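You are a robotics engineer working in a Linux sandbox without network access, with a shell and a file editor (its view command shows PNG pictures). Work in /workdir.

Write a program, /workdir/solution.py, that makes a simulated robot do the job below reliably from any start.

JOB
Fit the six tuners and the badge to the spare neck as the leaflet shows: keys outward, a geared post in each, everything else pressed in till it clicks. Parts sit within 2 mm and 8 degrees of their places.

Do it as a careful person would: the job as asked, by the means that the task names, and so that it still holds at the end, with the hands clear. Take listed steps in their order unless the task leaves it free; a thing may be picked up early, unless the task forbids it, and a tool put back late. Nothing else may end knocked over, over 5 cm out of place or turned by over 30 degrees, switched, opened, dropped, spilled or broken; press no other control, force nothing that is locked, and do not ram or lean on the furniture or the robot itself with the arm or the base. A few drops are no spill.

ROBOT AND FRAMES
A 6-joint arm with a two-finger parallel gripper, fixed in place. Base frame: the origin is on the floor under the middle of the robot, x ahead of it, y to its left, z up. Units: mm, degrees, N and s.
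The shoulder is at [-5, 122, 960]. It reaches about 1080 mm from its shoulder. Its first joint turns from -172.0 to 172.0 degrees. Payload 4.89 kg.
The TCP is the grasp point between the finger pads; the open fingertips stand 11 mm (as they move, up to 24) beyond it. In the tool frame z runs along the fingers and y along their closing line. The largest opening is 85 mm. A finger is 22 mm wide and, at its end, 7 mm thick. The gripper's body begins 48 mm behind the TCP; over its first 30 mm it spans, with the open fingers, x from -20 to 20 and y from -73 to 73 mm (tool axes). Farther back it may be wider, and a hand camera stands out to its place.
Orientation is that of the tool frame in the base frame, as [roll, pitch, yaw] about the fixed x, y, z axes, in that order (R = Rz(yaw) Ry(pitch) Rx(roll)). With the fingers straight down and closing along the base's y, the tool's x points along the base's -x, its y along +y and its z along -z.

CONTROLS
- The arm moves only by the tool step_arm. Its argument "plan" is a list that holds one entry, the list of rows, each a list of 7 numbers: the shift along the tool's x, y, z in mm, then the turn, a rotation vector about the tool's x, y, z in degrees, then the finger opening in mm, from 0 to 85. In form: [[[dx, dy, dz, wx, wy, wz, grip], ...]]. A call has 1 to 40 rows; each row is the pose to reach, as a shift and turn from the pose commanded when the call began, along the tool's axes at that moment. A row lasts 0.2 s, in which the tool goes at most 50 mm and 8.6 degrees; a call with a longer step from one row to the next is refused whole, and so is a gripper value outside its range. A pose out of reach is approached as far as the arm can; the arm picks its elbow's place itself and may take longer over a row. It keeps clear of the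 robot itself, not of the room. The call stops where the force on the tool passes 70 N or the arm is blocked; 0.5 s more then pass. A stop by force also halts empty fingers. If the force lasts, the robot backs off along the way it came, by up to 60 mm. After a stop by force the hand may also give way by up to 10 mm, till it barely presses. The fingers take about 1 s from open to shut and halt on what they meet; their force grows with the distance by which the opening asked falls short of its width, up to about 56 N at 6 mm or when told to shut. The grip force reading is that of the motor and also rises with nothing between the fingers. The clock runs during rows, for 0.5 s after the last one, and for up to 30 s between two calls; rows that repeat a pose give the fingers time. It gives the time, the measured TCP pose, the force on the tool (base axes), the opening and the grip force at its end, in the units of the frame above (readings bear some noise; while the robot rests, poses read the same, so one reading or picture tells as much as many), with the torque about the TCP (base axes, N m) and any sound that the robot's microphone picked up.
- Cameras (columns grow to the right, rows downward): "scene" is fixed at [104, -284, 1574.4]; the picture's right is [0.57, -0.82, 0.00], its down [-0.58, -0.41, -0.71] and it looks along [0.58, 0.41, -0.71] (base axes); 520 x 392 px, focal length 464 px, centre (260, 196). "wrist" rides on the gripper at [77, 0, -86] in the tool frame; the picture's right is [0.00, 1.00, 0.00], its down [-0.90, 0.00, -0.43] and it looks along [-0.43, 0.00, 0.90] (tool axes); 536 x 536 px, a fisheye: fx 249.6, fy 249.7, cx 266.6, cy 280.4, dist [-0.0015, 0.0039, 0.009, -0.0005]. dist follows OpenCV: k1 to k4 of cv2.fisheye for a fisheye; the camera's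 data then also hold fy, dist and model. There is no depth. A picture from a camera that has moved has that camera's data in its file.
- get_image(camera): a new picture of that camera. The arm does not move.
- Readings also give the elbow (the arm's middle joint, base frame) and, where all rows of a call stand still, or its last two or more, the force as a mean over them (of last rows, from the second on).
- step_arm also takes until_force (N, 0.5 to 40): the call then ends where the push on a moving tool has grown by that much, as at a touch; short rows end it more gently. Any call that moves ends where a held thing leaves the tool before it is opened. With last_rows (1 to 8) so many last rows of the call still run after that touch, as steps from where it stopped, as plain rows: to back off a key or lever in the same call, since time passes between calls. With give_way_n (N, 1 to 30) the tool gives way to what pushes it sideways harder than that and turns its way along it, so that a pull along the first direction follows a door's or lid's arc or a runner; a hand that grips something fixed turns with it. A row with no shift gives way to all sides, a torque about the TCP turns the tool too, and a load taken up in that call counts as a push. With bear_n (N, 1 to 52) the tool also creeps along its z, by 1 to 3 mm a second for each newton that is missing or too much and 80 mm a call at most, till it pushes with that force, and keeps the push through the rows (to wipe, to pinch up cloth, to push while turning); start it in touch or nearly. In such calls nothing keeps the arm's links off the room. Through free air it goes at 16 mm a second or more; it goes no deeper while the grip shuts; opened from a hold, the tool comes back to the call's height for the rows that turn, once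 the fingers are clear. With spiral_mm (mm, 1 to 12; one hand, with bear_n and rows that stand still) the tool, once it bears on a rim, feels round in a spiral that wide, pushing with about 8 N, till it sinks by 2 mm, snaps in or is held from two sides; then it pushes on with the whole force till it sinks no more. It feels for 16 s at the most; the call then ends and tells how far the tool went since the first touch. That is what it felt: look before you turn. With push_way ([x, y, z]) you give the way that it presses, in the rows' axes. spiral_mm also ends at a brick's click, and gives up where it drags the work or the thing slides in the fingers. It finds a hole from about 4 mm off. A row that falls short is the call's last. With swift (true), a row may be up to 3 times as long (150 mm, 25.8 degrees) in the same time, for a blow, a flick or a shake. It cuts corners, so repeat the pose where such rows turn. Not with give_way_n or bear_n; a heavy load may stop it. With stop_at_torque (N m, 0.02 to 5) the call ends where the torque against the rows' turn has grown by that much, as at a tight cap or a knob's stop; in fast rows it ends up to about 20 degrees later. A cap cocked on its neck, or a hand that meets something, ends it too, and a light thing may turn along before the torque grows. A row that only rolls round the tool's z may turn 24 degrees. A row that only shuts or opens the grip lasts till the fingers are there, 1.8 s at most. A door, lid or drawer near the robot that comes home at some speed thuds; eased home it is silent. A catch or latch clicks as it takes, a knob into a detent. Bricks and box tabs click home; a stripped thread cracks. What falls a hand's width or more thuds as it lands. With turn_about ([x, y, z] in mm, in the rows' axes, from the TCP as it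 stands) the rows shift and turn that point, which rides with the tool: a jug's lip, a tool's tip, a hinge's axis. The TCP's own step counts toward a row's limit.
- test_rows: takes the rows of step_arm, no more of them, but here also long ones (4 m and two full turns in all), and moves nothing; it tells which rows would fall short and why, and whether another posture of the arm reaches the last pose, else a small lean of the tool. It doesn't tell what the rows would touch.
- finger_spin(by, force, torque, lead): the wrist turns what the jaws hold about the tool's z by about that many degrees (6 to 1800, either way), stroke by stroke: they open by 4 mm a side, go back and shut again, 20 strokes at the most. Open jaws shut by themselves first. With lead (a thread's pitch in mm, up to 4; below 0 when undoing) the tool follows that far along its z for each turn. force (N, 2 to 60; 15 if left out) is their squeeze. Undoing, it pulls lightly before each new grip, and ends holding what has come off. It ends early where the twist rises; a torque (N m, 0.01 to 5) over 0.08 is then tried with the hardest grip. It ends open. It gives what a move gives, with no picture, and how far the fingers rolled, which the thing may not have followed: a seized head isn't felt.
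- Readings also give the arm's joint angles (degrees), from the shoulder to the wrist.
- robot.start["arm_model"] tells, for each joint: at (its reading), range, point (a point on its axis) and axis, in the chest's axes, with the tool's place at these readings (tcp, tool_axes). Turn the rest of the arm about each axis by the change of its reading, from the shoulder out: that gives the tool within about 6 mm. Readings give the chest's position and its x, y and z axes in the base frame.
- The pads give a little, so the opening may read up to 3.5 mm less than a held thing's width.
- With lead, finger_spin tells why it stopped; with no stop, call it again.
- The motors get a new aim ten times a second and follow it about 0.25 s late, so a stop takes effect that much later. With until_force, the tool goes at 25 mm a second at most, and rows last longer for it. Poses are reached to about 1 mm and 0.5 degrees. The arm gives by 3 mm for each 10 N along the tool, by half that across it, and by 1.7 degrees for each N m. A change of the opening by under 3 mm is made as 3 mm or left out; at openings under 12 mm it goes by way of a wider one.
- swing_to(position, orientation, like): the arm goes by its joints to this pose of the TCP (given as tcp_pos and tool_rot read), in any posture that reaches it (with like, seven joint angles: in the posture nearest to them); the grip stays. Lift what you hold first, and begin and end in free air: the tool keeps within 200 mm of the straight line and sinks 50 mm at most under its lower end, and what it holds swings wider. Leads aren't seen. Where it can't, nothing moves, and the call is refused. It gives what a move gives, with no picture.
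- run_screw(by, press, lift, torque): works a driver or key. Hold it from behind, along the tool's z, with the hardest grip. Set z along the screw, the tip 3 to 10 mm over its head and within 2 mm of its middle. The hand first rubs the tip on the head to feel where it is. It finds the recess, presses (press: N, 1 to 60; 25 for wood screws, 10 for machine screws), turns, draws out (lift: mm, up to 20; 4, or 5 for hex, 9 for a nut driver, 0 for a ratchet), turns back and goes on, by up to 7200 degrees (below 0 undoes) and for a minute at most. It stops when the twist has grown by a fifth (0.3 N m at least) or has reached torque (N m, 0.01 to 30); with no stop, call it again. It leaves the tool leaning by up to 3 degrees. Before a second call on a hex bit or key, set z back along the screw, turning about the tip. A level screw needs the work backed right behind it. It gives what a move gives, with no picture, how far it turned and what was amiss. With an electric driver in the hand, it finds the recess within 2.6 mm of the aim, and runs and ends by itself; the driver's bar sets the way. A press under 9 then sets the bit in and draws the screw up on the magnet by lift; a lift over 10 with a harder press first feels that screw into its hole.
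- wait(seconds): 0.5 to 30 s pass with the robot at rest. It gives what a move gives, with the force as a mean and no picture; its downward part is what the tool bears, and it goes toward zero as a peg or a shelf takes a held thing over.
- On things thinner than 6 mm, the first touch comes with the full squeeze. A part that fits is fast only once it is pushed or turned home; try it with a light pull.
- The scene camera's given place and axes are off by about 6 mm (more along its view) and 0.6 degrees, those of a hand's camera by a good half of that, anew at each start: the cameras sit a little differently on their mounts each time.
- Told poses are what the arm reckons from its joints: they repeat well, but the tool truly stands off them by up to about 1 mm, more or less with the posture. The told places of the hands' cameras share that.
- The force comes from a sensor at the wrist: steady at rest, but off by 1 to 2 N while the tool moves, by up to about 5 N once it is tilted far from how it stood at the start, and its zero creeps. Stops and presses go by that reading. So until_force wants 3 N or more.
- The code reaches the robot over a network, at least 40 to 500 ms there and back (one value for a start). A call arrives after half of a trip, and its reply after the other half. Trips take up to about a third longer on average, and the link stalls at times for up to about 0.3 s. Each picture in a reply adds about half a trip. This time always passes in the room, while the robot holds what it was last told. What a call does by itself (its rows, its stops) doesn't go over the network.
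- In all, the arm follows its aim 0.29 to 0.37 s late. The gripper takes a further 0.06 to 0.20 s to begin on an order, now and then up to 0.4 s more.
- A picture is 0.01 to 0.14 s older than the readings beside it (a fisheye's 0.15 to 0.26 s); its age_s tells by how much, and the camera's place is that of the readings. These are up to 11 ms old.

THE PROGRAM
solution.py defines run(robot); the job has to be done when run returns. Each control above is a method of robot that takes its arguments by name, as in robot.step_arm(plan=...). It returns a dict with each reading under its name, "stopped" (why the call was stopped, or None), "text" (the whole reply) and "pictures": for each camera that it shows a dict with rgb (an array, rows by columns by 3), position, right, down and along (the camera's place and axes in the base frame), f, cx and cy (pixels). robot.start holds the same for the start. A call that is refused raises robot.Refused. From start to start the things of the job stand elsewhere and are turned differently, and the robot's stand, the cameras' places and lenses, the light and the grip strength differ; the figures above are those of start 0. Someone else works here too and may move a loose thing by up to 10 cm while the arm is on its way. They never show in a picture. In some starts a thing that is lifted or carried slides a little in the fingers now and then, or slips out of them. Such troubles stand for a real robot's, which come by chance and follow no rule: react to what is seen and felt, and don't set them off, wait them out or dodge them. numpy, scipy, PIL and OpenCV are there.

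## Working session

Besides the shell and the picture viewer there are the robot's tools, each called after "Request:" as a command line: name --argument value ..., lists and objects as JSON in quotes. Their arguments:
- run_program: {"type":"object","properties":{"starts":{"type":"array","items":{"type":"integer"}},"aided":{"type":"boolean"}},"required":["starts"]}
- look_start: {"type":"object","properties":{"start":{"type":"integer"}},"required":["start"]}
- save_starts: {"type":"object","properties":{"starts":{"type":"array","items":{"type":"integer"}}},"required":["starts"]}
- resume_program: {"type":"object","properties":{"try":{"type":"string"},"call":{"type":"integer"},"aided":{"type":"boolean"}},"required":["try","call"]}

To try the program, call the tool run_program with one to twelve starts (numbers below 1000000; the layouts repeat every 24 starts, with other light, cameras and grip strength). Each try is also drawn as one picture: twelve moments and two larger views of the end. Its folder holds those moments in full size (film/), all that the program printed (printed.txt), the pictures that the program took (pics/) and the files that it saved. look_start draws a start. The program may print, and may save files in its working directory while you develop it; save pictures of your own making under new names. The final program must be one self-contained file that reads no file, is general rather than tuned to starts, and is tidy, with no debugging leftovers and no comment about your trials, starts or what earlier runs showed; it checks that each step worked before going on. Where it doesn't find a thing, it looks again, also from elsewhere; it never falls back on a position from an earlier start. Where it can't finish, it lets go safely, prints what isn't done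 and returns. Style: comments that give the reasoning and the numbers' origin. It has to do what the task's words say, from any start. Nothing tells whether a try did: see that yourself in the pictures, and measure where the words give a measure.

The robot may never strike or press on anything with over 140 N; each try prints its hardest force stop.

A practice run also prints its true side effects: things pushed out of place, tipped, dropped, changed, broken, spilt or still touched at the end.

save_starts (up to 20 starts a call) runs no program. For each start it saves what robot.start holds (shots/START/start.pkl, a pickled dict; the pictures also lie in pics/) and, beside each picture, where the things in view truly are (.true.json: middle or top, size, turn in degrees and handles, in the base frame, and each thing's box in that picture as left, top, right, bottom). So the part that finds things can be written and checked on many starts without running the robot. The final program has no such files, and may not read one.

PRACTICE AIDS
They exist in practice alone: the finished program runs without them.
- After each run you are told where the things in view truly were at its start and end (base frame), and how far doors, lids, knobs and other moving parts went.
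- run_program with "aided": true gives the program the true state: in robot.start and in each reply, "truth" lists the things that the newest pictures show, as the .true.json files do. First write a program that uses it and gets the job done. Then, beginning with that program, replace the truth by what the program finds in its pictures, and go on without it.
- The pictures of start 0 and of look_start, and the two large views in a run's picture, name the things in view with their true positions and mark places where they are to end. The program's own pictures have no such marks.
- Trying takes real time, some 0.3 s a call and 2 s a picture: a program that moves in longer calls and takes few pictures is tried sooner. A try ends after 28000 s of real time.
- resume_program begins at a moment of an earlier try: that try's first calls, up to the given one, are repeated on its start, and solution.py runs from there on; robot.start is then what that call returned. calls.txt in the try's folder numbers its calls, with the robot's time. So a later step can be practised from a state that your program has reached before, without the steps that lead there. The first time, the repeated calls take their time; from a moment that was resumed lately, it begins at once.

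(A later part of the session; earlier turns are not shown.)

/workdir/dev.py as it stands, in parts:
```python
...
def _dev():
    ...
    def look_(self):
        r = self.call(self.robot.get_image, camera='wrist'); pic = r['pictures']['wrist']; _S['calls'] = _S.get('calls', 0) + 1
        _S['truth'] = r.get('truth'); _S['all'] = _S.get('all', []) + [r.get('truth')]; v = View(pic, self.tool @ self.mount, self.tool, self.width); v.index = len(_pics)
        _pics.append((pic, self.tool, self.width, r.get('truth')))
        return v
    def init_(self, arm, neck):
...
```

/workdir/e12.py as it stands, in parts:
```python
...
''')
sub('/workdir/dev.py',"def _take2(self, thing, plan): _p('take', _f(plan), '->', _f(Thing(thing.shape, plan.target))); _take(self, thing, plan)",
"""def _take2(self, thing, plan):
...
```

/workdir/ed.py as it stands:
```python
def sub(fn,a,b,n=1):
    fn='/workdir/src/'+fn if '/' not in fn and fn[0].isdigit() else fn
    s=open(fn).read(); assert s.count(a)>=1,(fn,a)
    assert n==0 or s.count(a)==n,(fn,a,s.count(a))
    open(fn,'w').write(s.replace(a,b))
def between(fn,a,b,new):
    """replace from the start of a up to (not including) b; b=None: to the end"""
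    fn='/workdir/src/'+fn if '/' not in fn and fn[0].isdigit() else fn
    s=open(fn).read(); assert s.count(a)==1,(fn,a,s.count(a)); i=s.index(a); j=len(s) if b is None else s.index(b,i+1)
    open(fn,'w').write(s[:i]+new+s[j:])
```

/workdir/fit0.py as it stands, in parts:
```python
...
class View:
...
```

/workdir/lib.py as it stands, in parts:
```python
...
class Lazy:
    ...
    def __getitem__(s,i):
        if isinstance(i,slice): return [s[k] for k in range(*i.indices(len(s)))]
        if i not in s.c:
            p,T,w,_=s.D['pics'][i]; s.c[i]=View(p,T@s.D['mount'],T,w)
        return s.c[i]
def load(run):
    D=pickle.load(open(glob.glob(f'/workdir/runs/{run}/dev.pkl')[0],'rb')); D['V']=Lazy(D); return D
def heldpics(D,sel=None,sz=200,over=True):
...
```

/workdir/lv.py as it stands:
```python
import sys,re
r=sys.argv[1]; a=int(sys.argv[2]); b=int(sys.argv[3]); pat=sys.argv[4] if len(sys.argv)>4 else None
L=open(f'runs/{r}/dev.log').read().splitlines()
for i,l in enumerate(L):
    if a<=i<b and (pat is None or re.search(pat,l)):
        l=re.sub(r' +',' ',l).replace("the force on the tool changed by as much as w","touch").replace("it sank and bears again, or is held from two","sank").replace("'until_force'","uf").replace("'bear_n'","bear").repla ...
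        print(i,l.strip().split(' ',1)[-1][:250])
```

Request:
run_program --starts '[99,105,114,118,108,115]' --aided true

```text
start 99: the program ran to its end; ended at 2646 s after 994 calls; force stops 0; side effects: none; picture: runs/024_start99/film.png
truly, at the start (base frame, mm): geared post middle [576.0, -129.0, 762.0], turned 172.0 degrees; geared post middle [745.0, 6.0, 762.0], turned -168.0 degrees; geared post middle [911.0, 131.0, 762.0], turned -141.0 degrees; geared post middle [817.0, -179.0, 762.0], turned 87.0 degrees; geared post middle [1002.0, -91.0, 762.0], turned 109.0 degrees; geared post middle [602.0, 13.0, 762.0], turned -176.0 degrees; treble tuner middle [677.0, 472.0, 762.0], turned -90.0 degrees; treble tuner middle [752.0, 47.0, 752.0], turned -59.0 degrees; treble tuner middle [677.0, 222.0, 762.0], turned -90.0 degrees; bass tuner middle [582.0, 334.0, 750.0], turned 7.0 degrees; bass tuner middle [759.0, 406.0, 752.0], turned 28.0 degrees; bass tuner middle [590.0, 126.0, 750.0], turned -31.0 degrees; tuner cap middle [673.0, -98.0, 763.0], turned -88.0 degrees; tuner cap middle [716.0, -97.0, 763.0], turned -88.0 degrees; tuner cap middle [759.0, -95.0, 763.0], turned -88.0 degrees; tuner cap middle [802.0, -93.0, 763.0], turned -88.0 degrees
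truly, at the end (base frame, mm): geared post middle [576.0, -129.0, 762.0], turned 172.0 degrees; geared post middle [745.0, 6.0, 762.0], turned -168.0 degrees; geared post middle [911.0, 131.0, 762.0], turned -141.0 degrees; geared post middle [817.0, -179.0, 762.0], turned 87.0 degrees; geared post middle [1002.0, -91.0, 762.0], turned 109.0 degrees; geared post middle [602.0, 13.0, 762.0], turned -176.0 degrees; treble tuner middle [854.0, 147.0, 792.0], turned -90.0 degrees; treble tuner middle [854.0, 103.0, 792.0], turned -89.0 degrees; treble tuner middle [854.0, 191.0, 792.0], turned -89.0 degrees; bass tuner middle [776.0, 103.0, 792.0], turned -91.0 degrees; bass tuner middle [776.0, 147.0, 792.0], turned -90.0 degrees; bass tuner middle [590.0, 126.0, 750.0], turned -31.0 degrees; tuner cap middle [673.0, -98.0, 763.0], turned -88.0 degrees; tuner cap middle [716.0, -97.0, 763.0], turned -88.0 degrees; tuner cap middle [759.0, -95.0, 763.0], turned -88.0 degrees; tuner cap middle [802.0, -93.0, 763.0], turned -88.0 degrees
Setback: there is no bass tuner where one was expected.
Setback: no loose bass tuner is to be seen.
Setback: there is no bass tuner where one was expected.
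Setback: there is no bass tuner where one was expected.
Setback: there is no bass tuner where one was expected.
Setback: the bass tuner is not in the fingers as it should be.
Setback: there is no bass tuner where one was expected.
Setback: there is no bass tuner where one was expected.
Setback: there is no bass tuner where one was expected.
Setback: there is no bass tuner where one was expected.
Setback: there is no bass tuner where one was expected.
Setback: there is no bass tuner where one was expected.
Setback: there is no bass tuner where one was expected.
Setback: no loose bass tuner is to be seen.
Setback: there is no bass tuner where one was expected.
Setback: there is no bass tuner where one was expected.
Setback: there is no bass tuner where one was expected.
Setback: there is no bass tuner where one was expected.
Setback: there is no bass tuner where one was expected.
Setback: there is no bass tuner where one was expected.
Setback: there is no bass tuner where one was expected.
Setback: there is no bass tuner where one was expected.
Setback: there is no bass tuner where one was expected.
Setback: there is no bass tuner where one was expected.
Setback: there is no bass tuner where one was expected.
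Setback: there is no bass tuner where one was expected.
Stopping: a bass tuner could not be fitted. Not fitted: 1 x bass tuner, 6 x post, 6 x cap, 1 x badge.

start 105: the program ran to its end; ended at 1438 s after 535 calls; force stops 0; side effects: none; picture: runs/024_start105/film.png
truly, at the start (base frame, mm): geared post middle [577.0, -28.0, 762.0], turned -32.0 degrees; geared post middle [1045.0, -64.0, 762.0], turned -11.0 degrees; geared post middle [706.0, 95.0, 762.0], turned 162.0 degrees; geared post middle [996.0, -41.0, 762.0], turned -41.0 degrees; geared post middle [877.0, 185.0, 762.0], turned -96.0 degrees; geared post middle [757.0, -126.0, 762.0], turned -76.0 degrees; treble tuner middle [720.0, 620.0, 752.0], turned -105.0 degrees; treble tuner middle [742.0, 154.0, 752.0], turned -172.0 degrees; treble tuner middle [585.0, 63.0, 750.0], turned -147.0 degrees; bass tuner middle [752.0, 363.0, 752.0], turned 83.0 degrees; bass tuner middle [763.0, 258.0, 748.0], turned 54.0 degrees; bass tuner middle [620.0, 223.0, 762.0], turned -86.0 degrees; tuner cap middle [658.0, -51.0, 763.0], turned -88.0 degrees; tuner cap middle [701.0, -50.0, 763.0], turned -88.0 degrees; tuner cap middle [744.0, -48.0, 763.0], turned -88.0 degrees; tuner cap middle [787.0, -46.0, 763.0], turned -88.0 degrees
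truly, at the end (base frame, mm): treble tuner middle [854.0, 146.0, 792.0], turned -91.0 degrees; treble tuner middle [854.0, 102.0, 792.0], turned -91.0 degrees; treble tuner middle [854.0, 191.0, 792.0], turned -90.0 degrees; bass tuner middle [776.0, 103.0, 792.0], turned -90.0 degrees; bass tuner middle [776.0, 147.0, 792.0], turned -91.0 degrees; bass tuner middle [776.0, 190.0, 792.0], turned -90.0 degrees; tuner cap middle [837.0, 194.0, 803.0], turned -88.0 degrees; tuner cap middle [837.0, 150.0, 803.0], turned -119.0 degrees; tuner cap middle [793.0, 106.0, 803.0], turned -117.0 degrees; tuner cap middle [793.0, 194.0, 803.0], turned -118.0 degrees; tuner cap middle [793.0, 150.0, 803.0], turned -58.0 degrees; tuner cap middle [837.0, 106.0, 803.0], turned -42.0 degrees; pearl badge middle [815.0, 67.0, 789.0], turned -90.0 degrees; badge holder middle [660.0, 90.0, 747.0], turned -90.0 degrees; tuner holder middle [631.0, 303.0, 750.0], turned -86.0 degrees; gear holder middle [764.0, -23.0, 760.0], turned -88.0 degrees
All parts are fitted.

start 114: the program ran to its end; ended at 1745 s after 573 calls; force stops 0; side effects: none; picture: runs/024_start114/film.png
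truly, at the start (base frame, mm): geared post middle [743.0, -356.0, 762.0], turned 40.0 degrees; geared post middle [481.0, -223.0, 762.0], turned 68.0 degrees; geared post middle [559.0, -293.0, 762.0], turned 135.0 degrees; geared post middle [771.0, -321.0, 762.0], turned 128.0 degrees; geared post middle [520.0, -542.0, 762.0], turned 42.0 degrees; geared post middle [701.0, -335.0, 762.0], turned -130.0 degrees; treble tuner middle [817.0, -59.0, 752.0], turned -22.0 degrees; treble tuner middle [537.0, -98.0, 750.0], turned 53.0 degrees; treble tuner middle [791.0, -228.0, 750.0], turned -145.0 degrees; bass tuner middle [704.0, -151.0, 750.0], turned -35.0 degrees; bass tuner middle [668.0, 88.0, 752.0], turned 130.0 degrees; bass tuner middle [610.0, -214.0, 750.0], turned -45.0 degrees; tuner cap middle [407.0, -304.0, 763.0], turned -135.0 degrees; tuner cap middle [437.0, -334.0, 763.0], turned -135.0 degrees; tuner cap middle [468.0, -364.0, 763.0], turned -135.0 degrees; tuner cap middle [498.0, -395.0, 763.0], turned -135.0 degrees
truly, at the end (base frame, mm): treble tuner middle [677.0, -319.0, 792.0], turned -134.0 degrees; treble tuner middle [738.0, -257.0, 792.0], turned -136.0 degrees; treble tuner middle [708.0, -288.0, 792.0], turned -135.0 degrees; bass tuner middle [621.0, -264.0, 792.0], turned -136.0 degrees; bass tuner middle [683.0, -202.0, 792.0], turned -134.0 degrees; bass tuner middle [652.0, -233.0, 792.0], turned -133.0 degrees; tuner cap middle [667.0, -242.0, 803.0], turned -165.0 degrees; tuner cap middle [636.0, -273.0, 803.0], turned -180.0 degrees; tuner cap middle [698.0, -211.0, 803.0], turned -150.0 degrees; tuner cap middle [729.0, -242.0, 803.0], turned -165.0 degrees; tuner cap middle [667.0, -304.0, 803.0], turned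 -165.0 degrees; tuner cap middle [698.0, -273.0, 803.0], turned -135.0 degrees; pearl badge middle [624.0, -317.0, 789.0], turned 55.0 degrees; badge holder middle [530.0, -191.0, 747.0], turned -135.0 degrees; tuner holder middle [714.0, -7.0, 750.0], turned -135.0 degrees; gear holder middle [500.0, -362.0, 760.0], turned -135.0 degrees
Setback: the treble tuner is not in the fingers as it should be.
All parts are fitted.

start 118: the program ran to its end; ended at 1843 s after 630 calls; force stops 0; side effects: none; picture: runs/024_start118/film.png
truly, at the start (base frame, mm): geared post middle [637.0, 263.0, 762.0], turned -80.0 degrees; geared post middle [582.0, 77.0, 762.0], turned -148.0 degrees; geared post middle [744.0, 137.0, 762.0], turned -80.0 degrees; geared post middle [632.0, 145.0, 762.0], turned 166.0 degrees; geared post middle [563.0, -1.0, 762.0], turned -147.0 degrees; geared post middle [713.0, 210.0, 762.0], turned -137.0 degrees; treble tuner middle [654.0, 680.0, 750.0], turned 87.0 degrees; treble tuner middle [772.0, 605.0, 752.0], turned 32.0 degrees; treble tuner middle [685.0, 331.0, 762.0], turned -90.0 degrees; bass tuner middle [559.0, 476.0, 752.0], turned 170.0 degrees; bass tuner middle [652.0, 482.0, 762.0], turned -90.0 degrees; bass tuner middle [651.0, 382.0, 762.0], turned -90.0 degrees; tuner cap middle [628.0, 19.0, 763.0], turned -91.0 degrees; tuner cap middle [671.0, 19.0, 763.0], turned -91.0 degrees; tuner cap middle [714.0, 18.0, 763.0], turned -91.0 degrees; tuner cap middle [757.0, 18.0, 763.0], turned -91.0 degrees
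truly, at the end (base frame, mm): treble tuner middle [854.0, 246.0, 792.0], turned -92.0 degrees; treble tuner middle [854.0, 290.0, 792.0], turned -91.0 degrees; treble tuner middle [854.0, 203.0, 792.0], turned -90.0 degrees; bass tuner middle [776.0, 290.0, 792.0], turned -89.0 degrees; bass tuner middle [776.0, 202.0, 792.0], turned -90.0 degrees; bass tuner middle [776.0, 247.0, 792.0], turned -91.0 degrees; tuner cap middle [793.0, 294.0, 803.0], turned -121.0 degrees; tuner cap middle [837.0, 206.0, 803.0], turned -106.0 degrees; tuner cap middle [793.0, 206.0, 803.0], turned -105.0 degrees; tuner cap middle [837.0, 250.0, 803.0], turned -105.0 degrees; tuner cap middle [793.0, 250.0, 803.0], turned -120.0 degrees; tuner cap middle [837.0, 294.0, 803.0], turned -105.0 degrees; pearl badge middle [815.0, 167.0, 789.0], turned -148.0 degrees; badge holder middle [660.0, 190.0, 747.0], turned -90.0 degrees; tuner holder middle [669.0, 460.0, 750.0], turned -90.0 degrees; gear holder middle [736.0, 42.0, 760.0], turned -91.0 degrees
Setback: the treble tuner is not in the fingers as it should be.
Setback: the treble tuner is not in the fingers as it should be.
All parts are fitted.

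start 108: the program ran to its end; ended at 1637 s after 550 calls; force stops 0; side effects: none; picture: runs/024_start108/film.png
truly, at the start (base frame, mm): geared post middle [585.0, -313.0, 762.0], turned -177.0 degrees; geared post middle [633.0, -187.0, 762.0], turned -12.0 degrees; geared post middle [462.0, -385.0, 762.0], turned 137.0 degrees; geared post middle [591.0, -239.0, 762.0], turned 97.0 degrees; geared post middle [728.0, -549.0, 762.0], turned -28.0 degrees; geared post middle [392.0, -497.0, 762.0], turned -39.0 degrees; treble tuner middle [607.0, -431.0, 752.0], turned -161.0 degrees; treble tuner middle [741.0, -216.0, 762.0], turned -135.0 degrees; treble tuner middle [900.0, -189.0, 752.0], turned -13.0 degrees; bass tuner middle [1008.0, -19.0, 750.0], turned -174.0 degrees; bass tuner middle [798.0, -457.0, 752.0], turned -58.0 degrees; bass tuner middle [682.0, -227.0, 762.0], turned -135.0 degrees; tuner cap middle [446.0, -476.0, 763.0], turned -131.0 degrees; tuner cap middle [479.0, -504.0, 763.0], turned -131.0 degrees; tuner cap middle [511.0, -532.0, 763.0], turned -131.0 degrees; tuner cap middle [544.0, -560.0, 763.0], turned -131.0 degrees
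truly, at the end (base frame, mm): treble tuner middle [711.0, -496.0, 792.0], turned -137.0 degrees; treble tuner middle [743.0, -465.0, 792.0], turned -136.0 degrees; treble tuner middle [774.0, -434.0, 792.0], turned -136.0 degrees; bass tuner middle [687.0, -410.0, 792.0], turned -133.0 degrees; bass tuner middle [657.0, -440.0, 792.0], turned -137.0 degrees; bass tuner middle [719.0, -379.0, 792.0], turned -134.0 degrees; tuner cap middle [733.0, -450.0, 803.0], turned -146.0 degrees; tuner cap middle [671.0, -450.0, 803.0], turned -175.0 degrees; tuner cap middle [702.0, -419.0, 803.0], turned -175.0 degrees; tuner cap middle [733.0, -388.0, 803.0], turned -165.0 degrees; tuner cap middle [764.0, -419.0, 803.0], turned -163.0 degrees; tuner cap middle [702.0, -482.0, 803.0], turned -163.0 degrees; pearl badge middle [659.0, -494.0, 789.0], turned 74.0 degrees; badge holder middle [566.0, -368.0, 747.0], turned -135.0 degrees; tuner holder middle [750.0, -184.0, 750.0], turned -135.0 degrees; gear holder middle [543.0, -527.0, 760.0], turned -131.0 degrees
All parts are fitted.

start 115: the program ran to its end; ended at 1427 s after 529 calls; force stops 0; side effects: none; picture: runs/024_start115/film.png
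truly, at the start (base frame, mm): geared post middle [651.0, 105.0, 762.0], turned 64.0 degrees; geared post middle [800.0, -92.0, 762.0], turned 96.0 degrees; geared post middle [762.0, 300.0, 762.0], turned -15.0 degrees; geared post middle [634.0, 319.0, 762.0], turned -164.0 degrees; geared post middle [813.0, 59.0, 762.0], turned 16.0 degrees; geared post middle [643.0, 141.0, 762.0], turned 139.0 degrees; treble tuner middle [657.0, 512.0, 752.0], turned -67.0 degrees; treble tuner middle [462.0, 455.0, 752.0], turned -154.0 degrees; treble tuner middle [478.0, 270.0, 750.0], turned 7.0 degrees; bass tuner middle [636.0, 441.0, 752.0], turned -179.0 degrees; bass tuner middle [543.0, 422.0, 762.0], turned -90.0 degrees; bass tuner middle [781.0, 243.0, 752.0], turned -168.0 degrees; tuner cap middle [553.0, -27.0, 763.0], turned -90.0 degrees; tuner cap middle [596.0, -27.0, 763.0], turned -90.0 degrees; tuner cap middle [639.0, -27.0, 763.0], turned -90.0 degrees; tuner cap middle [682.0, -27.0, 763.0], turned -90.0 degrees
truly, at the end (base frame, mm): treble tuner middle [754.0, 152.0, 792.0], turned -90.0 degrees; treble tuner middle [754.0, 240.0, 792.0], turned -90.0 degrees; treble tuner middle [754.0, 197.0, 792.0], turned -90.0 degrees; bass tuner middle [676.0, 196.0, 792.0], turned -89.0 degrees; bass tuner middle [676.0, 240.0, 792.0], turned -89.0 degrees; bass tuner middle [676.0, 153.0, 792.0], turned -90.0 degrees; tuner cap middle [693.0, 200.0, 803.0], turned -136.0 degrees; tuner cap middle [693.0, 244.0, 803.0], turned -120.0 degrees; tuner cap middle [693.0, 156.0, 803.0], turned -75.0 degrees; tuner cap middle [737.0, 244.0, 803.0], turned -105.0 degrees; tuner cap middle [737.0, 200.0, 803.0], turned -105.0 degrees; tuner cap middle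 [737.0, 156.0, 803.0], turned -105.0 degrees; pearl badge middle [715.0, 117.0, 789.0], turned 165.0 degrees; badge holder middle [560.0, 140.0, 747.0], turned -90.0 degrees; tuner holder middle [560.0, 400.0, 750.0], turned -90.0 degrees; gear holder middle [660.0, -3.0, 760.0], turned -90.0 degrees
All parts are fitted.
```

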